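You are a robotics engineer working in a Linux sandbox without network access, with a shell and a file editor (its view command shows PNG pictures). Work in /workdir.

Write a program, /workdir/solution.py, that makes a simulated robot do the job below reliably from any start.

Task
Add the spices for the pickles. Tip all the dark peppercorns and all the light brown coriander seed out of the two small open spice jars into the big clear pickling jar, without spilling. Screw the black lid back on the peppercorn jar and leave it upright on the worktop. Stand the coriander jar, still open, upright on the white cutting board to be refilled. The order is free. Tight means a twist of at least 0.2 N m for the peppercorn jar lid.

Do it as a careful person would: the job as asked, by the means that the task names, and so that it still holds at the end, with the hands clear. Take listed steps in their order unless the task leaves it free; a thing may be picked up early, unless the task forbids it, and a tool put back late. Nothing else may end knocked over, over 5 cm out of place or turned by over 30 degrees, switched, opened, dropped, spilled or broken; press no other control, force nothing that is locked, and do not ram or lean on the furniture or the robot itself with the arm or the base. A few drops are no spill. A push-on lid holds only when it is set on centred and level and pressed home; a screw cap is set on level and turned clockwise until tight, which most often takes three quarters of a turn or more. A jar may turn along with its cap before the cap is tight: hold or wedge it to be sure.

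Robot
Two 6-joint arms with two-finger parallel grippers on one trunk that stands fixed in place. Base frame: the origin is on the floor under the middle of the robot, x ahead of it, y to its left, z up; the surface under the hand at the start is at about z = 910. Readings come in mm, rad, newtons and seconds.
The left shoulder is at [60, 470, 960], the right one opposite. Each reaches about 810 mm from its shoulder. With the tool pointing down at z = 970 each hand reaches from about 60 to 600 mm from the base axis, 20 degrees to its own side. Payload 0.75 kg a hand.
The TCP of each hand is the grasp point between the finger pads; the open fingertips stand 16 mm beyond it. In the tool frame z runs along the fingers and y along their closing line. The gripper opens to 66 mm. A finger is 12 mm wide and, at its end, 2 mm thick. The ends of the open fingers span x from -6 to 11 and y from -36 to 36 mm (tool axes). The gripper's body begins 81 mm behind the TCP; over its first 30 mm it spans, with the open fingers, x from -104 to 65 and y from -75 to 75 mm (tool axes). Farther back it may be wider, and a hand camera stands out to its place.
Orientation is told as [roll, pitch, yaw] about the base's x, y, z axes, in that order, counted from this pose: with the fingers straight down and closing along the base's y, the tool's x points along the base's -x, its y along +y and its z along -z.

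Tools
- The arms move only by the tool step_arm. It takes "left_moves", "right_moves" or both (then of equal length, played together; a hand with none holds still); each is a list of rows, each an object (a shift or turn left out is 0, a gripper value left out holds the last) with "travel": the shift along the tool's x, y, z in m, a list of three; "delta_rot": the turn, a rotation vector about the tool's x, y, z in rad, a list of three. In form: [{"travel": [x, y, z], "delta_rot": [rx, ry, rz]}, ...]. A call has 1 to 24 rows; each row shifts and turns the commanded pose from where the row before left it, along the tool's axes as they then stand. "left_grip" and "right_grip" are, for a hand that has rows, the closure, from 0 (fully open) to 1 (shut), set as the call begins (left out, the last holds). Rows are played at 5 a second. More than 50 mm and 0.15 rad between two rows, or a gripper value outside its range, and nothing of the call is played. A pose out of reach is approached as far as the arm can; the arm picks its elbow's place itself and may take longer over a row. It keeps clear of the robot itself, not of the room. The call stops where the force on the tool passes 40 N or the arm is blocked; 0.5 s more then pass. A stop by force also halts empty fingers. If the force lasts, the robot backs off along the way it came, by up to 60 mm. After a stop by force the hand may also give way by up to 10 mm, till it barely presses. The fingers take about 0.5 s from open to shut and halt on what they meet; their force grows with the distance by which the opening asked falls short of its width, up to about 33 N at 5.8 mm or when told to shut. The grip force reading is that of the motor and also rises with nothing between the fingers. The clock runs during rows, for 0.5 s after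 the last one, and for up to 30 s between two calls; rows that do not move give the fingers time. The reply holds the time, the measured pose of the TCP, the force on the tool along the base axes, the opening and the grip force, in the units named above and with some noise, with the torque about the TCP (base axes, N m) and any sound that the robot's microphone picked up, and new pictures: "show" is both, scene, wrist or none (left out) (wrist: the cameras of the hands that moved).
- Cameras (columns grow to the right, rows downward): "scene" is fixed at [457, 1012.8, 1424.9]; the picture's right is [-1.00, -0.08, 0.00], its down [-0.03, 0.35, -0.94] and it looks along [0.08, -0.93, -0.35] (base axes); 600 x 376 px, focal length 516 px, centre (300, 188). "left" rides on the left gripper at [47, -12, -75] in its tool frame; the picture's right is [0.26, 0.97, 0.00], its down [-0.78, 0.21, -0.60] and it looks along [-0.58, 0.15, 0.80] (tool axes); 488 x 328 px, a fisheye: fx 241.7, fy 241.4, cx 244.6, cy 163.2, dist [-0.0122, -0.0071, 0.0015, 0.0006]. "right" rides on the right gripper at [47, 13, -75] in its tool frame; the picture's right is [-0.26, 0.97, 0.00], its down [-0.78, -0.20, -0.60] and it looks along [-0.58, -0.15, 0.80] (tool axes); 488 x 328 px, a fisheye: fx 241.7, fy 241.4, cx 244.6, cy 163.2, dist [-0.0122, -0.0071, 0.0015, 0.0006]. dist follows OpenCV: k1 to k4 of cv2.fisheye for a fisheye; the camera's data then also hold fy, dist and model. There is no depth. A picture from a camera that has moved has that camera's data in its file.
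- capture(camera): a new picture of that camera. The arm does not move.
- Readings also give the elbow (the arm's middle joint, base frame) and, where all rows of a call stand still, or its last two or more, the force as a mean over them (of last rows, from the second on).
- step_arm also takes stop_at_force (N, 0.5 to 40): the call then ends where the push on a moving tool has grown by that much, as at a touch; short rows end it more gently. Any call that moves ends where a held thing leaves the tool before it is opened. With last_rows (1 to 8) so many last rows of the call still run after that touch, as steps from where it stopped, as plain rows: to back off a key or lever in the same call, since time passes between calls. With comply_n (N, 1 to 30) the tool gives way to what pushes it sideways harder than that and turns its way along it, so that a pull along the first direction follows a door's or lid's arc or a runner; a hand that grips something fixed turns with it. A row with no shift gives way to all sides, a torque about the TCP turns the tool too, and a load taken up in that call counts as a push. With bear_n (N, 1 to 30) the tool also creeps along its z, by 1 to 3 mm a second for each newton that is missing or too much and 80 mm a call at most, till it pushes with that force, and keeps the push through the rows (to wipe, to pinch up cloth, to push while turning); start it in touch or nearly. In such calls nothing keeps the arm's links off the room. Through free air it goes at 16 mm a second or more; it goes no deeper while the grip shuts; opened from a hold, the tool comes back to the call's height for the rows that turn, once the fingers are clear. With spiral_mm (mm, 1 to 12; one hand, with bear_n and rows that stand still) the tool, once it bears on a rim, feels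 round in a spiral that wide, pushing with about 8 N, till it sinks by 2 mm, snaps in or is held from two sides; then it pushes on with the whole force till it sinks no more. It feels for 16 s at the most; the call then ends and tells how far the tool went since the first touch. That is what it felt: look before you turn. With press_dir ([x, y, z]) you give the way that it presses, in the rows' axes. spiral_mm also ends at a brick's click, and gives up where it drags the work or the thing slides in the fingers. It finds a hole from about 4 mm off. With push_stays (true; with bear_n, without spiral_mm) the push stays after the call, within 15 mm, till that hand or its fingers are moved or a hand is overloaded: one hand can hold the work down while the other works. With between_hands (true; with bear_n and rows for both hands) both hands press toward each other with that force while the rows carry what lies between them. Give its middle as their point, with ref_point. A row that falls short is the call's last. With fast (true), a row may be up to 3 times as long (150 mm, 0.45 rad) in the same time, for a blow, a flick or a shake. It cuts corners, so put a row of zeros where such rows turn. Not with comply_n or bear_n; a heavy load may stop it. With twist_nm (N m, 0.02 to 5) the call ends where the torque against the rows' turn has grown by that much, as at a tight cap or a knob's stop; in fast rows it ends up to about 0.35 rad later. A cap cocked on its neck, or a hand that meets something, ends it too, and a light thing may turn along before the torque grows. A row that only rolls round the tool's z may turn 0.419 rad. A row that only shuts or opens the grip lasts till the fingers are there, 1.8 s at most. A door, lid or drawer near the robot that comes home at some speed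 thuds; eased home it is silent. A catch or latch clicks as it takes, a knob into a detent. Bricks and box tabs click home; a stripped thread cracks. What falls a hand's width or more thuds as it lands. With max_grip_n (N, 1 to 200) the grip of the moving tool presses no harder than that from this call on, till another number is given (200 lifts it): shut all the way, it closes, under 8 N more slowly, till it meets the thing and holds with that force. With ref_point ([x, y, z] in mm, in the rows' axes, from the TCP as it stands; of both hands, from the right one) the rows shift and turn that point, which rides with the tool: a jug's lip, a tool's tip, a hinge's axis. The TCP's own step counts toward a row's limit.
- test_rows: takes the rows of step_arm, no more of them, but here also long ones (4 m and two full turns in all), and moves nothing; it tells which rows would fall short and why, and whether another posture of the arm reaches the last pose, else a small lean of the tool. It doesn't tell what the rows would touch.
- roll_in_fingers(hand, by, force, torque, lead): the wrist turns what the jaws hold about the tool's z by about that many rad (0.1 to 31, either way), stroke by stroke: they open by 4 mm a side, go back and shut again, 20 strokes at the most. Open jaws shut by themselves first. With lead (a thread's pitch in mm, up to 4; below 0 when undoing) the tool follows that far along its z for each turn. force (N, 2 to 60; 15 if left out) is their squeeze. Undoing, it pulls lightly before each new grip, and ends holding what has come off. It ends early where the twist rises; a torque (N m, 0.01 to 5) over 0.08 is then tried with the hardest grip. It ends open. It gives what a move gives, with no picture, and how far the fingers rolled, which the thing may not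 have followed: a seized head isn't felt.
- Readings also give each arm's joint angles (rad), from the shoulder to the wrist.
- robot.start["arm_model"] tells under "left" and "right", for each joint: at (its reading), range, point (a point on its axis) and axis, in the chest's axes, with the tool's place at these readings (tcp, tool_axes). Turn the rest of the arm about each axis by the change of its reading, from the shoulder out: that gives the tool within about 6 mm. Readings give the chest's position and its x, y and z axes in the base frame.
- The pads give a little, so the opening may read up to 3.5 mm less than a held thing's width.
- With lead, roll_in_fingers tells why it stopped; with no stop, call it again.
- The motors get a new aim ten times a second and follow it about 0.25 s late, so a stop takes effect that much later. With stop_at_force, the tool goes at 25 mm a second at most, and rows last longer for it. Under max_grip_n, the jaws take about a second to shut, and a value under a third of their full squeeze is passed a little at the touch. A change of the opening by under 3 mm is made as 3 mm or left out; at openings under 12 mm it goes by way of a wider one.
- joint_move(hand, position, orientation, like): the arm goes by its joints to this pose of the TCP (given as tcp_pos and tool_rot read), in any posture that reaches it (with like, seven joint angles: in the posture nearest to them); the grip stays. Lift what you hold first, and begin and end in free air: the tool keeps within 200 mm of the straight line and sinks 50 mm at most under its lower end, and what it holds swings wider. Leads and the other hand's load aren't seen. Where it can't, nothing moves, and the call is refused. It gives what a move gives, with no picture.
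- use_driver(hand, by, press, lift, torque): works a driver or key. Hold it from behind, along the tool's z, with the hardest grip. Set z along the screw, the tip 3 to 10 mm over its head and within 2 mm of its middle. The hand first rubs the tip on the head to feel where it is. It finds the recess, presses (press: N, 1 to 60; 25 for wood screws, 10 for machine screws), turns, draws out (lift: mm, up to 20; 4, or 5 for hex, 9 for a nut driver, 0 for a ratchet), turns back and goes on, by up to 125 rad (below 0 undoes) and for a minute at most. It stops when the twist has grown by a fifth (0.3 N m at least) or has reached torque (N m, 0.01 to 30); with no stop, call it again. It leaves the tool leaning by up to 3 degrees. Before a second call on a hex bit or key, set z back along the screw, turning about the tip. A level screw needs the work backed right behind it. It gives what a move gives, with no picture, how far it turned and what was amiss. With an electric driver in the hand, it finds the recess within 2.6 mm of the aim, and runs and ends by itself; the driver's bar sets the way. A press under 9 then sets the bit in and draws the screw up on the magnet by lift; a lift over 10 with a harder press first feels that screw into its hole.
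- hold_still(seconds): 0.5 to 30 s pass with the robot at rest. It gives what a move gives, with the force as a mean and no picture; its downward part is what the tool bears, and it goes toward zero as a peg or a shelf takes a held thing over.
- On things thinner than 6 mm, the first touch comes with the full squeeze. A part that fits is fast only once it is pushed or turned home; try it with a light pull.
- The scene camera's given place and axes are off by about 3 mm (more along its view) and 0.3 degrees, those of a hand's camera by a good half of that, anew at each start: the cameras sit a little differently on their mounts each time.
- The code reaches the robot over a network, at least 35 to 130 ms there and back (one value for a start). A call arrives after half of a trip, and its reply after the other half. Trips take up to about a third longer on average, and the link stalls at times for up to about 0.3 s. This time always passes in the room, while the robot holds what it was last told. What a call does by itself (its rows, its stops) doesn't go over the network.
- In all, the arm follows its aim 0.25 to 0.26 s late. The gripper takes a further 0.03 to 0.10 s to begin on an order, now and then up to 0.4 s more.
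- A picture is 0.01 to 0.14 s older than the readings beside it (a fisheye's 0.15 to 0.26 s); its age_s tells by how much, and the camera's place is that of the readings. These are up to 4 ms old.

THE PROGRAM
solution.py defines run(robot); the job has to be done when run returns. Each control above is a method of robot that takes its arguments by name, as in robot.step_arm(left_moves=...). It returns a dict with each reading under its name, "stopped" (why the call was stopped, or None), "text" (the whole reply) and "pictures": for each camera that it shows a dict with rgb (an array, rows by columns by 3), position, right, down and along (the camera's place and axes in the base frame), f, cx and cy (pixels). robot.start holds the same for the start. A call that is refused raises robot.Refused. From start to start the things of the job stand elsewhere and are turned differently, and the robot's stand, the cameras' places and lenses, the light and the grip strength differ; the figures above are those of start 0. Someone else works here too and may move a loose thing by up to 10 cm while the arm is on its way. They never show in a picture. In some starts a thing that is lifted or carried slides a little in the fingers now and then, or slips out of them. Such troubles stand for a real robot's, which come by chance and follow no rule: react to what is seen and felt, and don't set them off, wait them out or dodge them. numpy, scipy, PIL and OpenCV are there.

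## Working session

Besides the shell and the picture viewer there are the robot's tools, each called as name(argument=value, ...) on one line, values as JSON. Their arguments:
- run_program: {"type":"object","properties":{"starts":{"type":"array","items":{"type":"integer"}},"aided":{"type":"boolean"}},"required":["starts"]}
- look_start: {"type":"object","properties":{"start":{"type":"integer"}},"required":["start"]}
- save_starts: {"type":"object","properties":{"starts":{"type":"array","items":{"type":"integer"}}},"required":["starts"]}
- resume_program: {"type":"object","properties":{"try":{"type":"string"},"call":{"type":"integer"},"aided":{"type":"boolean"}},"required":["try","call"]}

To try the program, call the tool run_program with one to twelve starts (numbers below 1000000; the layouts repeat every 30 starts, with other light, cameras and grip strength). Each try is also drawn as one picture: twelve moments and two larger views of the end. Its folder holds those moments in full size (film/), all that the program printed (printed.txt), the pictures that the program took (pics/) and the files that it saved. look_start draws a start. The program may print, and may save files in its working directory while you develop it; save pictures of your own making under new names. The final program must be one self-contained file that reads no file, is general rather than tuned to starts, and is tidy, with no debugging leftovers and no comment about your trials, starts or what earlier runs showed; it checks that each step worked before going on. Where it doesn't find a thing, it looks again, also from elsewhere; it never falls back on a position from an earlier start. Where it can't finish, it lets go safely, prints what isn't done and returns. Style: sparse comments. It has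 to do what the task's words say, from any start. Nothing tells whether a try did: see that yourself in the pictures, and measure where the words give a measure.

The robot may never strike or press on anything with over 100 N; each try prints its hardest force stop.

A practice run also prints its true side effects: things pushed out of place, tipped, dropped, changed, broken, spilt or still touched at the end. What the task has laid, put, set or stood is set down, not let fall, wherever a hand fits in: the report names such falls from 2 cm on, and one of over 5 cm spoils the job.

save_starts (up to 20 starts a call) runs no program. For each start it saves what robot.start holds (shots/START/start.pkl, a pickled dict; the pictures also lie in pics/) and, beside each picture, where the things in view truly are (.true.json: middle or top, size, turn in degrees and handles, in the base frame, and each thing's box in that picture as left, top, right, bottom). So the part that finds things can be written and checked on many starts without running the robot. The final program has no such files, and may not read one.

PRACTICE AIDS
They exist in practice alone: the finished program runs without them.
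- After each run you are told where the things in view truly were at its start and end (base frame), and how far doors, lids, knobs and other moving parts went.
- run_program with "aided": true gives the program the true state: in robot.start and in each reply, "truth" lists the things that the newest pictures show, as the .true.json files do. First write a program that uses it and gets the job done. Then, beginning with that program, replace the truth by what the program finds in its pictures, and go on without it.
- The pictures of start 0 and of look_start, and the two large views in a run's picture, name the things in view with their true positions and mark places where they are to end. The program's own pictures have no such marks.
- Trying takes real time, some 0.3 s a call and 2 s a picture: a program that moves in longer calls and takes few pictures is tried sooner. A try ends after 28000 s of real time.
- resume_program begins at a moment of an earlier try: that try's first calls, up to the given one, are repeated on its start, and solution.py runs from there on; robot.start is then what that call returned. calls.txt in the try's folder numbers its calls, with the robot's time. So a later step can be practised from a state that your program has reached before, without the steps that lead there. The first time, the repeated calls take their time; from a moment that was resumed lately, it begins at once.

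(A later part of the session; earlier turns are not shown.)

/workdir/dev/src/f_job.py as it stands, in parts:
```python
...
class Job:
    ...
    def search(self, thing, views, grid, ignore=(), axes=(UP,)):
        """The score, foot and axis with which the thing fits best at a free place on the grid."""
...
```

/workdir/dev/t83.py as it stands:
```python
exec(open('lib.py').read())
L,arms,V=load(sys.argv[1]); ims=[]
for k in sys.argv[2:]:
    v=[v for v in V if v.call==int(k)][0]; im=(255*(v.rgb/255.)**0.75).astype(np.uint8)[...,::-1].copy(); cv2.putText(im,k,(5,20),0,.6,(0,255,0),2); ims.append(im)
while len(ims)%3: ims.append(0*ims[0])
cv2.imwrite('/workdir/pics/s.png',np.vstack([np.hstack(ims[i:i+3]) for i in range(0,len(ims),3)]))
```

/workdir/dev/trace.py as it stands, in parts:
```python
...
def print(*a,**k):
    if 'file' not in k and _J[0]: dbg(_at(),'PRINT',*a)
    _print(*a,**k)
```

run_program(starts=[210,211,212,214,216,218,220,224,227,229,237,238], aided=true)

```text
start 210: the program ran to its end; ended at 692 s after 347 calls; force stops 0; side effects: none; picture: runs/032_start210/film.png
truly, at the start (base frame, mm): peppercorn jar middle [492.0, 271.0, 956.0], turned 98.0 degrees; pickling jar middle [494.0, 95.0, 1005.0], turned -160.0 degrees; coriander jar middle [398.0, -175.0, 956.0], turned -99.0 degrees; cutting board top [699.0, -310.0, 920.0], turned -90.0 degrees; peppercorn jar lid middle [380.0, 170.0, 917.0], turned -90.0 degrees; pickling cucumber middle [610.0, -287.0, 934.0], turned -132.0 degrees; top drawer middle [509.0, 478.0, 784.0], slid to 0.0 (shut 0.0, open 475.0); jar lid middle [650.0, 390.0, 916.0], turned -90.0 degrees
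truly, at the end (base frame, mm): peppercorn jar middle [347.0, 192.0, 956.0], turned 7.0 degrees; pickling jar middle [494.0, 95.0, 1005.0], turned -160.0 degrees; coriander jar middle [637.0, -416.0, 966.0], turned -131.0 degrees; cutting board top [699.0, -310.0, 920.0], turned -90.0 degrees; peppercorn jar lid middle [347.0, 192.0, 999.0], turned -106.0 degrees; pickling cucumber middle [610.0, -287.0, 934.0], turned -132.0 degrees; jar lid middle [650.0, 390.0, 916.0], turned -90.0 degrees
truly, parts that move: top drawer slides from 0 (shut) to 475 (open) mm: 0 at the start, 0 to 0 on the way, 0 at the end; kitchen scale tare button slides from 0 (shut) to 2 (open) mm: -0 at the start, -0 to -0 on the way, -0 at the end; browning dial turns from 0 (shut) to 250 (open) degrees: 0 at the start, 0 to 0 on the way, 0 at the end; second drawer slides from 0 (shut) to 475 (open) mm: 0 at the start, 0 to 0 on the way, 0 at the end
Trouble: TEST laid
Trouble: the coriander jar has fallen over
All done.

start 211: the program ran to its end; ended at 708 s after 357 calls; force stops 1, the hardest at 40 N; side effects: none; picture: runs/032_start211/film.png
truly, at the start (base frame, mm): peppercorn jar middle [438.0, 269.0, 956.0], turned 65.0 degrees; pickling jar middle [408.0, 15.0, 1005.0], turned -177.0 degrees; coriander jar middle [374.0, -153.0, 956.0], turned 25.0 degrees; cutting board top [649.0, -360.0, 920.0], turned -90.0 degrees; pickling cucumber middle [560.0, -337.0, 934.0], turned -132.0 degrees; kitchen scale tare button middle [574.0, 565.0, 929.0], slid to -0.0 (shut 0.0, open 2.0); pickling cucumber middle [536.0, -239.0, 935.0], turned -112.0 degrees; jar lid middle [600.0, 340.0, 916.0], turned -90.0 degrees; pickling cucumber middle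 [567.0, -255.0, 934.0], turned -113.0 degrees; peppercorn jar lid middle [330.0, 120.0, 917.0], turned -90.0 degrees; cutting board middle [649.0, -379.0, 915.0], turned -89.0 degrees; pickling cucumber middle [661.0, -361.0, 935.0], turned -174.0 degrees
truly, at the end (base frame, mm): peppercorn jar middle [300.0, 152.0, 956.0], turned 42.0 degrees; pickling jar middle [408.0, 15.0, 1005.0], turned -177.0 degrees; coriander jar middle [604.0, -467.0, 966.0], turned 17.0 degrees; cutting board top [649.0, -360.0, 920.0], turned -90.0 degrees; peppercorn jar lid middle [300.0, 152.0, 999.0], turned 119.0 degrees; pickling cucumber middle [560.0, -337.0, 934.0], turned -132.0 degrees; pickling cucumber middle [536.0, -239.0, 935.0], turned -112.0 degrees; jar lid middle [600.0, 340.0, 916.0], turned -90.0 degrees; pickling cucumber middle [567.0, -255.0, 934.0], turned -113.0 degrees; cutting board middle [649.0, -379.0, 915.0], turned -89.0 degrees; pickling cucumber middle [661.0, -361.0, 935.0], turned -174.0 degrees; pickling cucumber middle [659.0, -313.0, 936.0], turned 173.0 degrees
truly, parts that move: kitchen scale tare button slides from 0 (shut) to 2 (open) mm: -0 at the start, -0 to -0 on the way, -0 at the end; top drawer slides from 0 (shut) to 475 (open) mm: 0 at the start, 0 to 0 on the way, 0 at the end; browning dial turns from 0 (shut) to 250 (open) degrees: 0 at the start, 0 to 0 on the way, 0 at the end; cancel button slides from 0 (shut) to 2 (open) mm: -0 at the start, -0 to -0 on the way, -0 at the end; second drawer slides from 0 (shut) to 475 (open) mm: 0 at the start, 0 to 0 on the way, 0 at the end
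Trouble: TEST laid
Trouble: the peppercorn jar has fallen over
Trouble: the peppercorn jar has been moved
All done.

start 212: the program ran to its end; ended at 779 s after 415 calls; force stops 1, the hardest at 40 N; side effects: none; picture: runs/032_start212/film.png
truly, at the start (base frame, mm): peppercorn jar middle [428.0, 315.0, 956.0], turned 157.0 degrees; pickling jar middle [504.0, 76.0, 1005.0], turned 25.0 degrees; coriander jar middle [366.0, -132.0, 956.0], turned -22.0 degrees; cutting board top [699.0, -310.0, 920.0], turned -90.0 degrees; peppercorn jar lid middle [380.0, 170.0, 917.0], turned -90.0 degrees; top drawer middle [509.0, 478.0, 784.0], slid to 0.0 (shut 0.0, open 475.0); jar lid middle [650.0, 390.0, 916.0], turned -90.0 degrees
truly, at the end (base frame, mm): peppercorn jar middle [312.0, 103.0, 956.0], turned -170.0 degrees; pickling jar middle [504.0, 76.0, 1005.0], turned 25.0 degrees; coriander jar middle [666.0, -417.0, 966.0], turned -55.0 degrees; cutting board top [699.0, -310.0, 920.0], turned -90.0 degrees; peppercorn jar lid middle [312.0, 103.0, 999.0], turned -163.0 degrees; top drawer middle [509.0, 478.0, 784.0], slid to 0.0 (shut 0.0, open 475.0); jar lid middle [650.0, 390.0, 916.0], turned -90.0 degrees
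truly, parts that move: top drawer slides from 0 (shut) to 475 (open) mm: 0 at the start, 0 to 0 on the way, 0 at the end; kitchen scale tare button slides from 0 (shut) to 2 (open) mm: -0 at the start, -0 to -0 on the way, -0 at the end; browning dial turns from 0 (shut) to 250 (open) degrees: 0 at the start, 0 to 0 on the way, 0 at the end; cancel button slides from 0 (shut) to 2 (open) mm: -0 at the start, -0 to -0 on the way, -0 at the end
Trouble: TEST laid
Trouble: the coriander jar has fallen over
Trouble: stopped in row 3 (right hand): the force on the tool passed its limit at 40 N (the readings are from after the stop); the commanded pose is now the measured one
Trouble: the coriander jar has been moved
Trouble: stopped in row 8 (right hand): the held thing left the tool; the commanded pose is now the measured one
All done.

start 214: the program ran to its end; ended at 618 s after 333 calls; force stops 0; side effects: none; picture: runs/032_start214/film.png
truly, at the start (base frame, mm): peppercorn jar middle [490.0, 182.0, 956.0], turned 95.0 degrees; pickling jar middle [516.0, 13.0, 1005.0], turned -91.0 degrees; coriander jar middle [437.0, -204.0, 956.0], turned -53.0 degrees; cutting board top [749.0, -310.0, 920.0], turned -90.0 degrees; peppercorn jar lid middle [430.0, 170.0, 917.0], turned -90.0 degrees
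truly, at the end (base frame, mm): peppercorn jar middle [355.0, 136.0, 956.0], turned 64.0 degrees; pickling jar middle [516.0, 13.0, 1005.0], turned -91.0 degrees; coriander jar middle [696.0, -412.0, 966.0], turned -68.0 degrees; cutting board top [749.0, -310.0, 920.0], turned -90.0 degrees; peppercorn jar lid middle [355.0, 136.0, 999.0], turned -139.0 degrees
truly, parts that move: browning dial turns from 0 (shut) to 250 (open) degrees: 0 at the start, 0 to 0 on the way, 0 at the end; cancel button slides from 0 (shut) to 2 (open) mm: -0 at the start, -0 to -0 on the way, -0 at the end; kitchen scale tare button slides from 0 (shut) to 2 (open) mm: -0 at the start, -0 to -0 on the way, -0 at the end; top drawer slides from 0 (shut) to 475 (open) mm: 0 at the start, 0 to 0 on the way, 0 at the end; second drawer slides from 0 (shut) to 475 (open) mm: 0 at the start, 0 to 0 on the way, 0 at the end
Trouble: TEST laid
Trouble: the coriander jar has fallen over
All done.

start 216: the program ran to its end; ended at 638 s after 333 calls; force stops 0; side effects: none; picture: runs/032_start216/film.png
truly, at the start (base frame, mm): peppercorn jar middle [445.0, 140.0, 956.0], turned -60.0 degrees; pickling jar middle [550.0, -64.0, 1005.0], turned -169.0 degrees; coriander jar middle [540.0, -268.0, 956.0], turned -39.0 degrees; cutting board top [749.0, -460.0, 920.0], turned -90.0 degrees; coriander jar lid middle [405.0, -180.0, 917.0], turned -90.0 degrees; pickling cucumber middle [636.0, -339.0, 935.0], turned -112.0 degrees; pickling cucumber middle [660.0, -437.0, 934.0], turned -132.0 degrees; pickling cucumber middle [667.0, -355.0, 934.0], turned -113.0 degrees
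truly, at the end (base frame, mm): peppercorn jar middle [378.0, 143.0, 956.0], turned -54.0 degrees; pickling jar middle [550.0, -64.0, 1005.0], turned -169.0 degrees; coriander jar middle [721.0, -563.0, 966.0], turned 35.0 degrees; cutting board top [749.0, -460.0, 920.0], turned -90.0 degrees; peppercorn jar lid middle [378.0, 143.0, 999.0], turned 131.0 degrees; coriander jar lid middle [405.0, -180.0, 917.0], turned -90.0 degrees; pickling cucumber middle [636.0, -339.0, 935.0], turned -112.0 degrees; pickling cucumber middle [660.0, -437.0, 934.0], turned -132.0 degrees; pickling cucumber middle [667.0, -355.0, 934.0], turned -113.0 degrees
truly, parts that move: kitchen scale tare button slides from 0 (shut) to 2 (open) mm: -0 at the start, -0 to -0 on the way, -0 at the end; browning dial turns from 0 (shut) to 250 (open) degrees: 0 at the start, 0 to 0 on the way, 0 at the end; second drawer slides from 0 (shut) to 475 (open) mm: 0 at the start, 0 to 0 on the way, 0 at the end; top drawer slides from 0 (shut) to 475 (open) mm: 0 at the start, 0 to 0 on the way, 0 at the end
Trouble: TEST laid
Trouble: the coriander jar has fallen over
All done.

start 218: the program ran to its end; ended at 606 s after 308 calls; force stops 0; side effects: none; picture: runs/032_start218/film.png
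truly, at the start (base frame, mm): peppercorn jar middle [435.0, 218.0, 956.0], turned -70.0 degrees; pickling jar middle [420.0, 54.0, 1005.0], turned -177.0 degrees; coriander jar middle [377.0, -95.0, 956.0], turned 158.0 degrees; peppercorn jar lid middle [330.0, 220.0, 917.0], turned -90.0 degrees; jar lid middle [600.0, 440.0, 916.0], turned -90.0 degrees; kitchen scale tare button middle [574.0, 665.0, 929.0], slid to -0.0 (shut 0.0, open 2.0); pickling cucumber middle [560.0, -237.0, 934.0], turned -132.0 degrees
truly, at the end (base frame, mm): peppercorn jar middle [256.0, 276.0, 956.0], turned -44.0 degrees; pickling jar middle [420.0, 54.0, 1005.0], turned -177.0 degrees; coriander jar middle [584.0, -367.0, 966.0], turned 117.0 degrees; peppercorn jar lid middle [256.0, 276.0, 999.0], turned -66.0 degrees; jar lid middle [600.0, 440.0, 916.0], turned -90.0 degrees; top drawer middle [459.0, 528.0, 784.0], slid to 0.0 (shut 0.0, open 475.0); pickling cucumber middle [560.0, -237.0, 934.0], turned -132.0 degrees
truly, parts that move: kitchen scale tare button slides from 0 (shut) to 2 (open) mm: -0 at the start, -0 to -0 on the way, -0 at the end; wall cupboard light button slides from 0 (shut) to 2 (open) mm: -0 at the start, -0 to -0 on the way, -0 at the end; top drawer slides from 0 (shut) to 475 (open) mm: 0 at the start, 0 to 0 on the way, 0 at the end; browning dial turns from 0 (shut) to 250 (open) degrees: 0 at the start, 0 to 0 on the way, 0 at the end; second drawer slides from 0 (shut) to 475 (open) mm: 0 at the start, 0 to 0 on the way, 0 at the end
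Trouble: TEST laid
Trouble: the coriander jar has fallen over
All done.

start 220: the program ran to its end; ended at 831 s after 446 calls; force stops 0; side effects: none; picture: runs/032_start220/film.png
truly, at the start (base frame, mm): peppercorn jar middle [547.0, 301.0, 956.0], turned -65.0 degrees; pickling jar middle [558.0, 56.0, 1005.0], turned -86.0 degrees; coriander jar middle [452.0, -210.0, 956.0], turned 138.0 degrees; cutting board top [749.0, -360.0, 920.0], turned -90.0 degrees; peppercorn jar lid middle [430.0, 120.0, 917.0], turned -90.0 degrees; pickling cucumber middle [660.0, -337.0, 934.0], turned -132.0 degrees
truly, at the end (base frame, mm): peppercorn jar middle [378.0, 49.0, 956.0], turned -86.0 degrees; pickling jar middle [558.0, 56.0, 1005.0], turned -85.0 degrees; coriander jar middle [698.0, -464.0, 966.0], turned 140.0 degrees; cutting board top [749.0, -360.0, 920.0], turned -90.0 degrees; pickling cucumber middle [660.0, -337.0, 934.0], turned -132.0 degrees
truly, parts that move: top drawer slides from 0 (shut) to 475 (open) mm: 0 at the start, 0 to 0 on the way, 0 at the end; cancel button slides from 0 (shut) to 2 (open) mm: -0 at the start, -0 to -0 on the way, -0 at the end; browning dial turns from 0 (shut) to 250 (open) degrees: 0 at the start, 0 to 0 on the way, 0 at the end; kitchen scale tare button slides from 0 (shut) to 2 (open) mm: -0 at the start, -0 to -0 on the way, -0 at the end
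Trouble: stopped in row 6 (right hand): the held thing left the tool; the commanded pose is now the measured one
Trouble: TEST laid
Trouble: the coriander jar has fallen over
Trouble: the coriander jar has been moved
All done.

start 224: the program ran to its end; ended at 730 s after 369 calls; force stops 0; side effects: none; picture: runs/032_start224/film.png
truly, at the start (base frame, mm): peppercorn jar middle [387.0, 239.0, 956.0], turned 91.0 degrees; pickling jar middle [489.0, 118.0, 1005.0], turned 104.0 degrees; coriander jar middle [476.0, -170.0, 956.0], turned -111.0 degrees; cutting board top [699.0, -310.0, 920.0], turned -90.0 degrees; peppercorn jar lid middle [380.0, 170.0, 917.0], turned -90.0 degrees; pickling cucumber middle [610.0, -287.0, 934.0], turned -132.0 degrees; top drawer middle [509.0, 478.0, 784.0], slid to 0.0 (shut 0.0, open 475.0); jar lid middle [650.0, 390.0, 916.0], turned -90.0 degrees
truly, at the end (base frame, mm): peppercorn jar middle [327.0, 208.0, 956.0], turned 92.0 degrees; pickling jar middle [489.0, 118.0, 1005.0], turned 104.0 degrees; coriander jar middle [634.0, -418.0, 966.0], turned -92.0 degrees; cutting board top [699.0, -310.0, 920.0], turned -90.0 degrees; peppercorn jar lid middle [327.0, 208.0, 999.0], turned -46.0 degrees; pickling cucumber middle [610.0, -287.0, 934.0], turned -132.0 degrees; jar lid middle [650.0, 390.0, 916.0], turned -90.0 degrees
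truly, parts that move: top drawer slides from 0 (shut) to 475 (open) mm: 0 at the start, 0 to 0 on the way, 0 at the end; kitchen scale tare button slides from 0 (shut) to 2 (open) mm: -0 at the start, -0 to -0 on the way, -0 at the end; browning dial turns from 0 (shut) to 250 (open) degrees: 0 at the start, 0 to 0 on the way, 0 at the end; second drawer slides from 0 (shut) to 475 (open) mm: 0 at the start, 0 to 0 on the way, 0 at the end
Trouble: TEST laid
Trouble: the peppercorn jar has fallen over
Trouble: the peppercorn jar has been moved
All done.

start 227: the program ran to its end; ended at 715 s after 365 calls; force stops 0; side effects: none; picture: runs/032_start227/film.png
truly, at the start (base frame, mm): peppercorn jar middle [385.0, 232.0, 956.0], turned 14.0 degrees; pickling jar middle [460.0, 0.0, 1005.0], turned 87.0 degrees; coriander jar middle [407.0, -206.0, 956.0], turned -150.0 degrees; cutting board top [699.0, -310.0, 920.0], turned -90.0 degrees; peppercorn jar lid middle [380.0, 170.0, 917.0], turned -90.0 degrees; pickling cucumber middle [610.0, -287.0, 934.0], turned -132.0 degrees; top drawer middle [509.0, 478.0, 784.0], slid to 0.0 (shut 0.0, open 475.0); jar lid middle [650.0, 390.0, 916.0], turned -90.0 degrees
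truly, at the end (base frame, mm): peppercorn jar middle [320.0, 97.0, 956.0], turned 50.0 degrees; pickling jar middle [460.0, 0.0, 1005.0], turned 87.0 degrees; coriander jar middle [638.0, -417.0, 966.0], turned -136.0 degrees; cutting board top [699.0, -310.0, 920.0], turned -90.0 degrees; peppercorn jar lid middle [320.0, 97.0, 999.0], turned 100.0 degrees; pickling cucumber middle [610.0, -287.0, 934.0], turned -132.0 degrees; top drawer middle [509.0, 478.0, 784.0], slid to 0.0 (shut 0.0, open 475.0); jar lid middle [650.0, 390.0, 916.0], turned -90.0 degrees
truly, parts that move: top drawer slides from 0 (shut) to 475 (open) mm: 0 at the start, 0 to 0 on the way, 0 at the end; kitchen scale tare button slides from 0 (shut) to 2 (open) mm: -0 at the start, -0 to -0 on the way, -0 at the end; browning dial turns from 0 (shut) to 250 (open) degrees: 0 at the start, 0 to 0 on the way, 0 at the end; second drawer slides from 0 (shut) to 475 (open) mm: 0 at the start, 0 to 0 on the way, 0 at the end
Trouble: stopped in row 4 (right hand): the held thing left the tool; the commanded pose is now the measured one
Trouble: TEST laid
Trouble: the coriander jar has fallen over
Trouble: stopped in row 6 (left hand): the held thing left the tool; the commanded pose is now the measured one
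All done.

start 229: the program ran to its end; ended at 602 s after 244 calls; force stops 0; side effects: none; picture: runs/032_start229/film.png
truly, at the start (base frame, mm): peppercorn jar middle [432.0, 358.0, 956.0], turned -71.0 degrees; pickling jar middle [466.0, 102.0, 1005.0], turned -163.0 degrees; coriander jar middle [372.0, -87.0, 956.0], turned 1.0 degrees; peppercorn jar lid middle [380.0, 220.0, 917.0], turned -90.0 degrees; jar lid middle [650.0, 440.0, 916.0], turned -90.0 degrees; top drawer middle [509.0, 528.0, 784.0], slid to 0.0 (shut 0.0, open 475.0); pickling cucumber middle [610.0, -237.0, 934.0], turned -132.0 degrees
truly, at the end (base frame, mm): peppercorn jar middle [406.0, 332.0, 956.0], turned -150.0 degrees; pickling jar middle [466.0, 102.0, 1005.0], turned -163.0 degrees; coriander jar middle [650.0, -361.0, 966.0], turned -32.0 degrees; cutting board top [699.0, -260.0, 920.0], turned -90.0 degrees; peppercorn jar lid middle [380.0, 220.0, 917.0], turned -90.0 degrees; jar lid middle [650.0, 440.0, 916.0], turned -90.0 degrees; kitchen scale tare button middle [624.0, 665.0, 929.0], slid to -0.0 (shut 0.0, open 2.0)
truly, parts that move: top drawer slides from 0 (shut) to 475 (open) mm: 0 at the start, 0 to 0 on the way, 0 at the end; kitchen scale tare button slides from 0 (shut) to 2 (open) mm: -0 at the start, -0 to -0 on the way, -0 at the end; second drawer slides from 0 (shut) to 475 (open) mm: 0 at the start, 0 to 0 on the way, 0 at the end
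Trouble: TEST laid
Trouble: the peppercorn jar has fallen over
Trouble: there is no place where both hands can work on the peppercorn jar
Trouble: there is no place where both hands can work on the peppercorn jar
Trouble: there is no place where both hands can work on the peppercorn jar
Trouble: there is no place where both hands can work on the peppercorn jar
Trouble: there is no place where both hands can work on the peppercorn jar
Trouble: there is no place where both hands can work on the peppercorn jar
Trouble: there is no place where both hands can work on the peppercorn jar
Trouble: there is no place where both hands can work on the peppercorn jar
Trouble: there is no place where both hands can work on the peppercorn jar
Trouble: there is no place where both hands can work on the peppercorn jar
Not done: screw the lid on the peppercorn jar.

start 237: the program ran to its end; ended at 902 s after 441 calls; force stops 0; side effects: none; picture: runs/032_start237/film.png
truly, at the start (base frame, mm): peppercorn jar middle [482.0, 268.0, 956.0], turned -119.0 degrees; pickling jar middle [509.0, -50.0, 1005.0], turned 98.0 degrees; coriander jar middle [559.0, -202.0, 956.0], turned -98.0 degrees; cutting board top [749.0, -360.0, 920.0], turned -90.0 degrees; peppercorn jar lid middle [430.0, 120.0, 917.0], turned -90.0 degrees; pickling cucumber middle [660.0, -337.0, 934.0], turned -132.0 degrees
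truly, at the end (base frame, mm): peppercorn jar middle [358.0, 44.0, 956.0], turned 141.0 degrees; pickling jar middle [509.0, -50.0, 1005.0], turned 98.0 degrees; coriander jar middle [711.0, -465.0, 966.0], turned -96.0 degrees; cutting board top [749.0, -360.0, 920.0], turned -90.0 degrees; pickling cucumber middle [660.0, -337.0, 934.0], turned -132.0 degrees
truly, parts that move: kitchen scale tare button slides from 0 (shut) to 2 (open) mm: -0 at the start, -0 to -0 on the way, -0 at the end; cancel button slides from 0 (shut) to 2 (open) mm: -0 at the start, -0 to -0 on the way, -0 at the end; browning dial turns from 0 (shut) to 250 (open) degrees: 0 at the start, 0 to 0 on the way, 0 at the end; top drawer slides from 0 (shut) to 475 (open) mm: 0 at the start, 0 to 0 on the way, 0 at the end
Trouble: TEST laid
Trouble: the coriander jar has fallen over
Trouble: the peppercorn jar could not be gripped
All done.

start 238: the program ran to its end; ended at 789 s after 396 calls; force stops 0; side effects: none; picture: runs/032_start238/film.png
truly, at the start (base frame, mm): peppercorn jar middle [414.0, 299.0, 956.0], turned -157.0 degrees; pickling jar middle [502.0, 119.0, 1005.0], turned -176.0 degrees; coriander jar middle [488.0, -35.0, 956.0], turned 64.0 degrees; cutting board top [699.0, -260.0, 920.0], turned -90.0 degrees; peppercorn jar lid middle [380.0, 220.0, 917.0], turned -90.0 degrees; jar lid middle [650.0, 440.0, 916.0], turned -90.0 degrees; top drawer middle [509.0, 528.0, 784.0], slid to 0.0 (shut 0.0, open 475.0); pickling cucumber middle [610.0, -237.0, 934.0], turned -132.0 degrees
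truly, at the end (base frame, mm): peppercorn jar middle [320.0, 99.0, 956.0], turned 140.0 degrees; pickling jar middle [502.0, 119.0, 1005.0], turned -176.0 degrees; coriander jar middle [637.0, -365.0, 966.0], turned -52.0 degrees; cutting board top [699.0, -260.0, 920.0], turned -90.0 degrees; peppercorn jar lid middle [320.0, 99.0, 999.0], turned -11.0 degrees; jar lid middle [650.0, 440.0, 916.0], turned -90.0 degrees; pickling cucumber middle [610.0, -237.0, 934.0], turned -132.0 degrees
truly, parts that move: top drawer slides from 0 (shut) to 475 (open) mm: 0 at the start, 0 to 0 on the way, 0 at the end; kitchen scale tare button slides from 0 (shut) to 2 (open) mm: -0 at the start, -0 to -0 on the way, -0 at the end; second drawer slides from 0 (shut) to 475 (open) mm: 0 at the start, 0 to 0 on the way, 0 at the end
Trouble: TEST laid
Trouble: the coriander jar has fallen over
Trouble: the peppercorn jar has been moved
All done.
```

```bash
cd /workdir; grep -h LAID runs/032_*/dbg.txt | cut -c1-150; echo; grep -B8 -A6 "FEEL.*force on" runs/032_start211/dbg.txt | cut -c1-200; echo; grep -B8 -A3 "FEEL.*force on" runs/032_start212/dbg.txt | cut -c1-200; echo; grep -B34 "could not be gripped" runs/032_start237/dbg.txt | grep -v settled| cut -c1-200
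```

```text
60 162s LAID coriander jar [ 424. -168.  910.] heading -139 full True lean -21 grip 0 m 25
126 298s LAID peppercorn jar [424. 296. 910.] heading -92 full False lean 21 grip 0 m 30
58 155s LAID coriander jar [ 424. -168.  910.] heading 76 full True lean -21 grip 0 m 20
85 210s LAID coriander jar [ 424. -168.  910.] heading 87 full False lean -21 grip 3 m 30
58 158s LAID coriander jar [ 504. -280.  910.] heading -161 full True lean 21 grip 0 m 25
58 155s LAID coriander jar [ 360. -120.  910.] heading 29 full True lean 21 grip 3 m 30
128 297s LAID coriander jar [408.   8. 910.] heading -148 full False lean 14 grip 0 m 30
152 346s LAID peppercorn jar [376. 264. 910.] heading 20 full False lean -21 grip 0 m 30
110 259s LAID coriander jar [ 408. -184.  910.] heading -152 full False lean 14 grip 0 m 30
101 229s LAID peppercorn jar [440. 360. 910.] heading 28 full True lean -21 grip 0 m 22
62 164s LAID coriander jar [ 520. -216.  910.] heading 164 full True lean -21 grip 0 m 26
66 173s LAID coriander jar [408. -56. 910.] heading 95 full True lean -21 grip 0 m 30

167 396s    glance black lid [-2.4  3.   3.2] err [-0.2 -0.9]
169 399s    settled 1.5 1.5 0.5
170 400s    pin lid 0.90 [0.9 0.5 5. ] err [ 1.5 -0.9] z 917 t 0
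170 400s    glance black lid [-0.7  3.   5. ] err [ 1.5 -0.9]
172 403s > put left [408. 200. 910.]
175 416s    pin lid 0.41 [0.9 1.5 0.8] err [-0.2  0.3] z 951 t 1
175 416s    refit black lid 0.32 foot [ 1.   0.  -0.3] 0.0 err [-0.3 -1.3  5.1] tilt 0/1 w 38.8
176 417s    settled 1.5 0.9 0.5
178 419s    FEEL left  stopped in row 1 (left hand): the force on the tool passed its limit at 40 N (the readings [] F [-0.8, 3.7, -1.1] Mz -0.18 -0.01 tcp [403.7 200.7 925.1] roll 120
181 423s    pin lid 0.87 [-0.8  0.1  3. ] err [-0.4 -1.6] z 917 t 0
181 423s    glance black lid [ 0.6 -1.6  3. ] err [-0.4 -1.6]
181 423s > take left peppercorn jar 
181 423s > park right
181 423s > inspect left peppercorn jar
183 429s    search peppercorn jar 1 12 0.39 [428.3 340.9 910. ]  err [ 0.3 -2.1] 

111 273s    search pickling jar 1 110 0.21 [506.4  75.9 910. ]  err [ 2.4 -0.1] 
115 278s    settled 3 1.0 0.2
123 294s    refit coriander jar 0.24 foot [  0.3   0.  -11.8] 12.0 err [-0.6 -3.3  4.6] tilt 159/159 w 45.6
127 301s    seeds 0.00
127 301s > park left
128 305s > stand_on_board
128 305s > put right [ 640. -416.  920.]
130 311s    refit coriander jar 0.23 foot [-3.2  0.  -9.9] 16.0 err [-1.9 -1.7  4.9] tilt 16/2 w 45.6
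135 317s    FEEL right  stopped in row 3 (right hand): the force on the tool passed its limit at 40 N (the reading [] F [-4.6, 0.6, 2.2] Mz 0.02 -0.35 tcp [ 639.9 -416.7  987.4] roll -146
135 317s PRINT Trouble: stopped in row 3 (right hand): the force on the tool passed its limit at 40 N (the readings are from after the stop); the commanded pose is now the measured one
137 319s > release left
137 319s > park left

183 419s    seeds 0.03
183 419s > park right
184 423s > cap
184 423s > put left [360.  56. 910.]
187 432s    refit peppercorn jar 0.20 foot [1.  0.  1.5] 0.0 err [-1.3  4.9 -3.3] tilt 0/6 w 45.9
193 440s    glance peppercorn jar [0.5 0.9 0. ] err [2.5 2.9]
193 440s > take right peppercorn jar 
193 440s > park left
195 448s > inspect right peppercorn jar
197 453s    search peppercorn jar 1 12 0.25 [358.5  50.2 910. ]  err [ 0.5 -3.8] 
201 462s    glance peppercorn jar [-0.1  2.   0. ] err [ 5.4 50.2]
204 466s    glance peppercorn jar [ 0.1 10.   0. ] err [-21.4  65.2]
209 474s > inspect right peppercorn jar
212 481s    search peppercorn jar 1 12 0.11 [354.5  45.3 910. ]  err [-25.5  50.3] 
214 486s    search peppercorn jar 1 12 0.24 [344.7  57.4 910. ]  err [-35.3  62.4] 
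216 491s    glance peppercorn jar REFUSED
216 491s > inspect right peppercorn jar
219 500s    search peppercorn jar 1 12 0.12 [351.9  43.1 910. ]  err [-28.1  48.1] 
221 504s    search peppercorn jar 1 12 0.26 [340.6  56.9 910. ]  err [-39.4  61.9] 
223 509s    glance peppercorn jar REFUSED
223 509s > inspect right peppercorn jar
226 517s    search peppercorn jar 1 12 0.12 [350.6  43.4 910. ]  err [-29.4  48.4] 
228 521s    search peppercorn jar 1 12 0.26 [339.3  55.6 910. ]  err [-40.7  60.6] 
230 526s    glance peppercorn jar [ 0.6 -7.   0. ] err [-40.1  53.6]
235 532s    glance peppercorn jar [-0.1  1.   0. ] err [-40.8  61.6]
240 540s PRINT Trouble: the peppercorn jar could not be gripped
```

```bash
cd /workdir && grep "search.* 18 " runs/032_start229/dbg.txt | cut -c1-120; grep -B8 -m1 "there is no place" runs/032_start229/dbg.txt | cut -c1-160; grep -n "> put" runs/0*_start{19,199,229}/dbg.txt | cut -c1-120
```

```text
38 84s    search pickling jar 18 140 0.22 [460.4  97.9 910. ]  err [-5.6 -4.1] 
38 84s    search black lid 18 140 0.38 [374.5 216.4 910. ]  err [-5.5 -3.6] 
38 84s    search green lid 18 140 0.35 [348.4  16.8 910. ]  err [-6.6 -3.2] 
38 84s    search coriander jar 18 140 0.26 [365.9 -90.5 910. ]  err [-6.1 -3.5] 
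38 84s    search peppercorn jar 18 140 0.22 [427.2 354.3 910. ]  err [-4.8 -3.7] 
232 533s    search black lid 18 140 0.39 [374.5 216.8 910. ]  err [-5.5 -3.2] 
232 533s    search peppercorn jar 18 140 0.22 [400.  328.4 910. ]  err [-6.  -3.6] 
232 533s    search peppercorn jar 18 140 0.13 [283.2 185.5 934. ] LYING err [ -78.1 -133.7] 
153 344s    refit peppercorn jar 0.21 foot [  6.3   0.  -13.2] 12.0 err [-12.8   1.2  -1.5] tilt 62/61 w 46.2
154 345s    search pickling jar 1 6 0.22 [462.7 100.6 910. ]  err [-3.3 -1.4] 
154 345s    search pickling jar 1 110 0.22 [462.7 100.6 910. ]  err [-3.3 -1.4] 
157 348s    settled 3 1.3 0.2
165 364s    refit peppercorn jar 0.22 foot [-4.4  0.  -0.9] 4.0 err [-8.1  0.8  0.8] tilt 168/155 w 46.2
169 372s    seeds 0.03
169 372s > park right
170 376s > cap
170 376s PRINT Trouble: there is no place where both hands can work on the peppercorn jar
runs/022_start19/dbg.txt:46:101 232s > put right [ 640. -368.  920.]
runs/022_start19/dbg.txt:72:151 329s > put left [456. 248. 910.]
runs/022_start19/dbg.txt:116:225 463s > put left [456. 248. 910.]
runs/022_start19/dbg.txt:141:270 547s > put left [312. 168. 910.]
runs/022_start19/dbg.txt:155:288 608s > put left [376. 248. 910.]
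runs/031_start199/dbg.txt:152:219 590s > put left [328. 360. 910.]
runs/031_start199/dbg.txt:168:240 637s > put left [408. 264. 910.]
runs/031_start199/dbg.txt:182:259 671s > put left [328. 200. 910.]
runs/032_start229/dbg.txt:31:73 176s > put right [ 640. -368.  920.]
runs/032_start229/dbg.txt:69:125 290s > put left [408. 344. 910.]
runs/032_start229/dbg.txt:99:172 386s > put left [392. 344. 910.]
```

```bash
cd /workdir/dev && export OMP_NUM_THREADS=1 && grep -h "refit.*jar" ../runs/02[5689]*/dbg.txt ../runs/03*/dbg.txt -H | sed 's/.*runs.//' | python -c "
import sys,re,numpy as np
R=[]
for l in sys.stdin:
    m=re.search(r'jar ([\d.]+) foot \[(.*?)\] ([-\d.]+) err \[(.*?)\] tilt (\d+)/(\d+)',l)
    if m: R.append((abs(int(m[5])-int(m[6])),float(m[3]),l.strip()[:150]))
print(len(R),np.percentile([r[0] for r in R],[50,90,97,99,100]))
for r in R:
    if r[0]>5 or abs(r[1])>7: print(r[2])
"; grep "refit" ../runs/032_start212/dbg.txt | cut -c1-150; python t83.py 032_start212 110 123 130; cp ../pics/s.png ../pics/a.png; python t83.py 032_start229 153 165 169; python -c "
import cv2,numpy as np
cv2.imwrite('/workdir/pics/s.png',np.vstack([cv2.imread('/workdir/pics/a.png'),cv2.imread('/workdir/pics/s.png')]))"
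```

```text
570 [ 2.  6.  8. 11. 16.]
025_start12/dbg.txt:207 464s    refit peppercorn jar 0.25 foot [-4.5  0.   0. ] 0.0 err [1.4 3.8 5.5] tilt 151/157 w 45.5
025_start14/dbg.txt:72 177s    refit coriander jar 0.25 foot [-0.6  0.   0.8] -1.5 err [3.5 9.6 3.1] tilt 149/155 w 45.8
025_start14/dbg.txt:80 198s    refit coriander jar 0.22 foot [0.  0.  0.5] 0.0 err [ 3.9  8.  -0.4] tilt 0/7 w 45.8
025_start14/dbg.txt:106 250s    refit coriander jar 0.22 foot [0.8 0.  5.2] -8.0 err [7.8 9.2 0.4] tilt 8/2 w 44.0
025_start15/dbg.txt:58 154s    refit coriander jar 0.21 foot [-5.4  0.  10.1] -8.0 err [3.3 2.7 0.9] tilt 61/60 w 45.5
025_start15/dbg.txt:68 172s    refit coriander jar 0.22 foot [ 2.  0. -2.] 0.0 err [2.1 0.3 0.3] tilt 148/155 w 45.5
025_start15/dbg.txt:76 194s    refit coriander jar 0.15 foot [-2.5  0.   2. ] 0.0 err [5.4 1.1 1.9] tilt 1/8 w 45.5
026_start14/dbg.txt:68 166s    refit coriander jar 0.23 foot [-7.6  0.   3.5] -4.0 err [ 2.4 10.7  3.2] tilt 147/155 w 45.8
026_start14/dbg.txt:76 188s    refit coriander jar 0.20 foot [0.5 0.  0.5] 0.0 err [ 2.5  9.4 -1.4] tilt 0/8 w 45.8
026_start14/dbg.txt:164 359s    refit peppercorn jar 0.26 foot [-2.5  0.   2. ] 0.0 err [ 2.2 11.   3.1] tilt 150/156 w 45.8
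026_start18/dbg.txt:175 388s    refit peppercorn jar 0.25 foot [ 3.1  0.  -4.1] -1.5 err [1.4 4.1 6.4] tilt 150/156 w 44.8
026_start60/dbg.txt:62 153s    refit coriander jar 0.20 foot [-2.9  0.   9.2] -9.5 err [ 2.1 -0.9 -0.3] tilt 61/60 w 46.0
026_start60/dbg.txt:75 175s    refit coriander jar 0.19 foot [ 0.3  0.  -2.9] 3.0 err [0.8 0.  1. ] tilt 150/156 w 46.0
026_start60/dbg.txt:112 249s    refit peppercorn jar 0.26 foot [9.1 0.  4.5] -8.0 err [-2.2  3.  -0.9] tilt 61/61 w 45.6
026_start85/dbg.txt:79 197s    refit coriander jar 0.24 foot [0.5 0.  0. ] 0.0 err [-5.6 -2.9  1.3] tilt 0/6 w 45.6
028_start121/dbg.txt:59 154s    refit coriander jar 0.21 foot [-0.5  0.   9.3] -9.5 err [-0.8 -5.3 -2.3] tilt 61/60 w 47.0
028_start121/dbg.txt:124 289s    refit peppercorn jar 0.34 foot [0.9 0.  4. ] -8.0 err [-3.   0.5 -3.3] tilt 8/5 w 45.9
028_start124/dbg.txt:86 211s    refit coriander jar 0.21 foot [-4.3  0.   8.3] -8.0 err [ 3.1 -2.1  1.2] tilt 61/61 w 45.8
028_start124/dbg.txt:99 234s    refit coriander jar 0.26 foot [  1.9   0.  -12.3] 9.5 err [-1.9 -6.4  5.2] tilt 157/158 w 45.8
028_start126/dbg.txt:74 179s    refit coriander jar 0.17 foot [-2.8  0.   8.6] -8.0 err [-4.1 -2.1  0.4] tilt 61/60 w 45.7
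028_start126/dbg.txt:84 197s    refit coriander jar 0.21 foot [ 0.5  0.  -1. ] 0.0 err [-5.4 -2.4 -0.2] tilt 147/155 w 45.6
028_start126/dbg.txt:92 219s    refit coriander jar 0.17 foot [0. 0. 0.] 0.0 err [-4.9 -2.8  0.2] tilt 1/8 w 45.6
028_start126/dbg.txt:128 283s    refit peppercorn jar 0.22 foot [-0.2  0.   0.2] -1.5 err [-5.  -2.8  0. ] tilt 149/155 w 46.1
028_start126/dbg.txt:136 302s    refit peppercorn jar 0.21 foot [0.  0.  0.5] 0.0 err [-4.7 -2.8 -1.1] tilt 1/7 w 46.1
028_start129/dbg.txt:76 187s    refit coriander jar 0.18 foot [-2.7  0.   4.8] -8.0 err [ 1.7  1.2 -0.7] tilt 61/59 w 44.6
028_start129/dbg.txt:88 209s    refit coriander jar 0.19 foot [ 1.5  0.  -2.5] 0.0 err [ 0.  -0.2  0.8] tilt 147/154 w 44.6
028_start129/dbg.txt:96 231s    refit coriander jar 0.16 foot [-2.  0.  2.] 0.0 err [3.1 1.  1. ] tilt 1/7 w 44.6
028_start132/dbg.txt:68 170s    refit coriander jar 0.22 foot [ 0.5  0.  -0.5] 0.0 err [4.  1.1 0.7] tilt 149/155 w 46.5
028_start139/dbg.txt:108 252s    refit peppercorn jar 0.21 foot [  6.6   0.  -15. ] 12.0 err [-12.2   1.8  -1.3] tilt 61/60 w 45.9
028_start139/dbg.txt:121 274s    refit peppercorn jar 0.23 foot [-0.1  0.   0.9] -3.0 err [-9.   2.3  6. ] tilt 163/155 w 45.5
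028_start147/dbg.txt:71 173s    refit coriander jar 0.24 foot [ 0.  0. -1.] 0.0 err [1.5 2.9 1.6] tilt 149/155 w 47.2
028_start147/dbg.txt:79 195s    refit coriander jar 0.22 foot [ 0.5  0.  -2.5] 0.0 err [ 4.3  3.4 -1. ] tilt 0/6 w 45.6
028_start147/dbg.txt:132 295s    refit peppercorn jar 0.21 foot [ 7.3  0.  -7.1] 9.5 err [-2.9  4.7 -0.3] tilt 9/2 w 45.6
028_start148/dbg.txt:117 272s    refit coriander jar 0.20 foot [-2.7  0.   4.7] -8.0 err [0.3 2.2 1.2] tilt 8/1 w 44.2
029_start143/dbg.txt:89 210s    refit coriander jar 0.22 foot [-11.1   0.   23.3] -16.0 err [23.4 -7.6  3.9] tilt 63/61 w 45.6
029_start143/dbg.txt:99 229s    refit coriander jar 0.20 foot [1.3 0.  3. ] 1.5 err [ 17.  -14.8 -16.1] tilt 135/143 w 45.4
029_start150/dbg.txt:61 154s    refit coriander jar 0.18 foot [-2.8  0.   6.7] -8.0 err [-0.6 -0.3  0.5] tilt 61/61 w 46.1
029_start150/dbg.txt:75 178s    refit coriander jar 0.21 foot [  6.4   0.  -14.3] 14.5 err [-0.5 -3.9  5.6] tilt 162/156 w 45.7
029_start157/dbg.txt:74 182s    refit coriander jar 0.28 foot [ -9.8   0.  -10.2] 16.0 err [ 1.6  7.3 -5.7] tilt 165/158 w 45.5
029_start158/dbg.txt:80 198s    refit coriander jar 0.28 foot [-2.3  0.  -4.4] 8.0 err [ 0.4 -0.8  4.1] tilt 7/3 w 44.9
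029_start203/dbg.txt:56 147s    refit coriander jar 0.25 foot [-0.4  0.   2.4] -6.5 err [ 4.9 -6.8 -1.3] tilt 6/0 w 44.9
029_start203/dbg.txt:235 516s    refit coriander jar 0.25 foot [-1.3  0.  -2.7] -9.5 err [ 0.9 -9.1  1. ] tilt 10/3 w 42.8
030_start165/dbg.txt:61 156s    refit coriander jar 0.25 foot [-3.2  0.   4.5] -8.0 err [3.7 0.4 1.4] tilt 60/60 w 44.4
030_start165/dbg.txt:71 174s    refit coriander jar 0.21 foot [0. 0. 0.] 0.0 err [ 3.6 -0.2  0.2] tilt 148/155 w 44.4
030_start178/dbg.txt:136 303s    refit coriander jar 0.16 foot [ 0.8  0.  -9.6] 8.0 err [0.1 2.6 2.4] tilt 8/4 w 43.9
030_start178/dbg.txt:177 379s    refit peppercorn jar 0.21 foot [-7.7  0.   4.8] -4.0 err [-1.7  4.2  1.2] tilt 148/154 w 45.5
030_start180/dbg.txt:132 320s    refit peppercorn jar 0.34 foot [3.1 0.  2. ] -5.5 err [-0.7  4.8 -4.9] tilt 6/0 w 44.6
030_start185/dbg.txt:67 169s    refit coriander jar 0.20 foot [-3.   0.   6.3] -8.0 err [ 0.7  3.8 -0.5] tilt 146/155 w 45.6
030_start185/dbg.txt:75 188s    refit coriander jar 0.13 foot [ 1.1  0.  -0.6] 1.5 err [4.6 3.9 2.1] tilt 1/9 w 45.6
030_start186/dbg.txt:62 152s    refit coriander jar 0.21 foot [-5.5  0.   6.9] -9.5 err [-4.  -0.2  1.3] tilt 61/60 w 45.5
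030_start186/dbg.txt:72 170s    refit coriander jar 0.19 foot [ 0.5  0.  -0.5] 0.0 err [-4.3 -1.4 -0.5] tilt 146/155 w 45.5
030_start186/dbg.txt:80 192s    refit coriander jar 0.13 foot [0.  0.  0.5] 0.0 err [-2.6 -0.4  1.3] tilt 1/9 w 45.5
030_start186/dbg.txt:118 259s    refit peppercorn jar 0.22 foot [ 1.  0. -1.] 0.0 err [-3.7 -2.1  1.2] tilt 149/155 w 45.9
030_start188/dbg.txt:211 499s    refit peppercorn jar 0.24 foot [2.7 0.  5. ] -8.0 err [-4.1 -1.3 -1. ] tilt 9/3 w 45.4
030_start190/dbg.txt:151 345s    refit peppercorn jar 0.21 foot [ 3.6  0.  -9.6] 9.5 err [-3.5  6.1 -0.6] tilt 60/60 w 46.0
030_start190/dbg.txt:164 368s    refit peppercorn jar 0.20 foot [ 2.   0.  -2.5] 0.0 err [-3.3  8.3  3.7] tilt 163/155 w 46.0
030_start190/dbg.txt:172 391s    refit peppercorn jar 0.24 foot [1.4 0.  1. ] -1.5 err [-7.3  5.3 -4.7] tilt 3/10 w 46.0
030_start233/dbg.txt:56 150s    refit coriander jar 0.24 foot [-3.3  0.   4.9] -8.0 err [ 4.4 -7.3 -0.6] tilt 7/0 w 45.6
030_start233/dbg.txt:138 325s    refit coriander jar 0.24 foot [ 10.9   0.  -18.9] 12.0 err [ -8.  -16.1  -4.3] tilt 12/1 w 44.9
031_start147/dbg.txt:71 171s    refit coriander jar 0.19 foot [-5.7  0.   3.3] -4.0 err [3.2 3.1 0.7] tilt 146/156 w 45.6
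031_start147/dbg.txt:79 192s    refit coriander jar 0.10 foot [0. 0. 0.] 0.0 err [ 4.2  2.7 -0.6] tilt 0/11 w 45.6
031_start147/dbg.txt:111 249s    refit peppercorn jar 0.25 foot [8.5 0.  6.1] -8.0 err [-0.5  6.  -0.8] tilt 61/61 w 45.6
031_start165/dbg.txt:58 153s    refit coriander jar 0.21 foot [-5.3  0.   9.7] -8.0 err [2.9 0.9 1.1] tilt 61/61 w 45.7
031_start165/dbg.txt:68 171s    refit coriander jar 0.21 foot [ 1.7  0.  -2.2] 1.5 err [ 2.6 -0.5  0.9] tilt 149/155 w 45.6
031_start165/dbg.txt:125 290s    refit peppercorn jar 0.32 foot [-0.5  0.   8.6] -9.5 err [-2.6  1.9 -3.5] tilt 10/3 w 45.7
031_start176/dbg.txt:154 356s    refit peppercorn jar 0.26 foot [ 1.5  0.  -2.5] 0.0 err [-2.4  0.5 -4.3] tilt 0/6 w 43.7
031_start194/dbg.txt:64 165s    refit coriander jar 0.20 foot [-0.4  0.   8.4] -8.0 err [ 0.  10.1 -0.2] tilt 61/61 w 45.6
031_start194/dbg.txt:74 184s    refit coriander jar 0.24 foot [-1.5  0.   0. ] 0.0 err [ 2.7 11.2  1.9] tilt 148/156 w 45.6
031_start194/dbg.txt:82 206s    refit coriander jar 0.27 foot [ 0.7  0.  -0.2] 1.5 err [ 2.1  8.7 -1.1] tilt 2/9 w 45.6
031_start194/dbg.txt:107 259s    refit coriander jar 0.24 foot [1.1 0.  1.2] -5.5 err [ 2.9  6.1 -0.6] tilt 6/0 w 45.6
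031_start199/dbg.txt:222 607s    refit peppercorn jar 0.21 foot [ 7.1  0.  15.9] -12.0 err [ -8.5  -3.7 -15. ] tilt 12/1 w 45.5
031_start207/dbg.txt:72 172s    refit coriander jar 0.24 foot [5.7 0.  0.1] 4.0 err [ 4.   3.2 -0.2] tilt 155/147 w 45.6
031_start207/dbg.txt:80 194s    refit coriander jar 0.20 foot [ 2.5  0.  -2. ] 0.0 err [4.1 2.7 0.7] tilt 0/8 w 45.6
032_start212/dbg.txt:110 272s    refit coriander jar 0.23 foot [-4.7  0.   6.8] -8.0 err [2.5 1.2 1.5] tilt 61/61 w 45.5
032_start212/dbg.txt:123 294s    refit coriander jar 0.24 foot [  0.3   0.  -11.8] 12.0 err [-0.6 -3.3  4.6] tilt 159/159 w 45.6
032_start212/dbg.txt:130 311s    refit coriander jar 0.23 foot [-3.2  0.  -9.9] 16.0 err [-1.9 -1.7  4.9] tilt 16/2 w 45.6
032_start212/dbg.txt:139 323s    refit coriander jar 0.24 foot [13.5  0.  14. ] -16.0 err [-0.5 -1.3  1.1] tilt 15/21 w 45.5
032_start212/dbg.txt:212 455s    refit coriander jar 0.19 foot [-4.4  0.   7.1] -8.0 err [ 0.  -1.   0.9] tilt 8/1 w 45.8
032_start212/dbg.txt:260 549s    refit peppercorn jar 0.27 foot [-0.   0.  12.1] -12.0 err [-1.   0.9  0.7] tilt 11/11 w 44.9
032_start218/dbg.txt:134 320s    refit coriander jar 0.27 foot [0.5 0.  0.5] 0.0 err [-3.2 -3.1 -1.4] tilt 0/6 w 45.4
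032_start224/dbg.txt:63 160s    refit coriander jar 0.18 foot [-2.9  0.   9.8] -9.5 err [ 1.4  9.6 -0.4] tilt 61/61 w 45.9
032_start224/dbg.txt:73 178s    refit coriander jar 0.25 foot [-3.4  0.   4.2] -4.0 err [ 2.6  9.7 -0.2] tilt 142/155 w 45.9
032_start224/dbg.txt:81 200s    refit coriander jar 0.21 foot [ 2.5  0.  -3.1] 4.0 err [ 3.4  7.6 -0.4] tilt 4/13 w 45.9
032_start224/dbg.txt:108 254s    refit coriander jar 0.26 foot [-0.2  0.   3.6] -5.5 err [4.9 7.6 0.3] tilt 6/0 w 45.1
032_start229/dbg.txt:128 299s    refit peppercorn jar 0.17 foot [-0.7  0.   6.9] -8.0 err [-3.3 -3.3  0.6] tilt 9/5 w 46.2
032_start229/dbg.txt:153 344s    refit peppercorn jar 0.21 foot [  6.3   0.  -13.2] 12.0 err [-12.8   1.2  -1.5] tilt 62/61 w 46.2
032_start229/dbg.txt:165 364s    refit peppercorn jar 0.22 foot [-4.4  0.  -0.9] 4.0 err [-8.1  0.8  0.8] tilt 168/155 w 46.2
032_start229/dbg.txt:174 391s    refit peppercorn jar 0.16 foot [0. 0. 0.] 0.0 err [-6.5  0.5 -0.7] tilt 0/16 w 46.2
032_start237/dbg.txt:116 289s    refit coriander jar 0.22 foot [-5.4  0.  11.8] -9.5 err [ 5.1  5.  -0. ] tilt 61/60 w 45.9
032_start237/dbg.txt:128 310s    refit coriander jar 0.20 foot [ 2.  0. -2.] 0.0 err [ 3.   3.2 -0.8] tilt 146/155 w 45.9
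032_start237/dbg.txt:136 332s    refit coriander jar 0.13 foot [ 0.7  0.  -2.2] 1.5 err [4.6 3.4 0.9] tilt 1/9 w 45.9
032_start237/dbg.txt:187 432s    refit peppercorn jar 0.20 foot [1.  0.  1.5] 0.0 err [-1.3  4.9 -3.3] tilt 0/6 w 45.9
86 228s    refit coriander jar 0.29 foot [2.2 0.  4.7] -4.0 err [-0.3 -0.4 -0.6] tilt 4/1 w 45.6
110 272s    refit coriander jar 0.23 foot [-4.7  0.   6.8] -8.0 err [2.5 1.2 1.5] tilt 61/61 w 45.5
123 294s    refit coriander jar 0.24 foot [  0.3   0.  -11.8] 12.0 err [-0.6 -3.3  4.6] tilt 159/159 w 45.6
130 311s    refit coriander jar 0.23 foot [-3.2  0.  -9.9] 16.0 err [-1.9 -1.7  4.9] tilt 16/2 w 45.6
139 323s    refit coriander jar 0.24 foot [13.5  0.  14. ] -16.0 err [-0.5 -1.3  1.1] tilt 15/21 w 45.5
212 455s    refit coriander jar 0.19 foot [-4.4  0.   7.1] -8.0 err [ 0.  -1.   0.9] tilt 8/1 w 45.8
242 509s    refit peppercorn jar 0.18 foot [8.7 0.  7.9] -4.0 err [2.3 1.1 1.2] tilt 61/61 w 45.5
252 527s    refit peppercorn jar 0.18 foot [ 2.5  0.  -2.5] 0.0 err [-0.5  3.   1.6] tilt 152/150 w 45.5
260 549s    refit peppercorn jar 0.27 foot [-0.   0.  12.1] -12.0 err [-1.   0.9  0.7] tilt 11/11 w 44.9
285 586s    refit black lid 0.37 foot [-0.3  0.  -0.1] 0.0 err [0.3 1.5 1.5] tilt 0/1 w 39.1
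323 651s    refit black lid 0.22 foot [-0.2  0.  -0.7] 0.0 err [0.8 1.3 0.8] tilt 0/1 w 38.4
```

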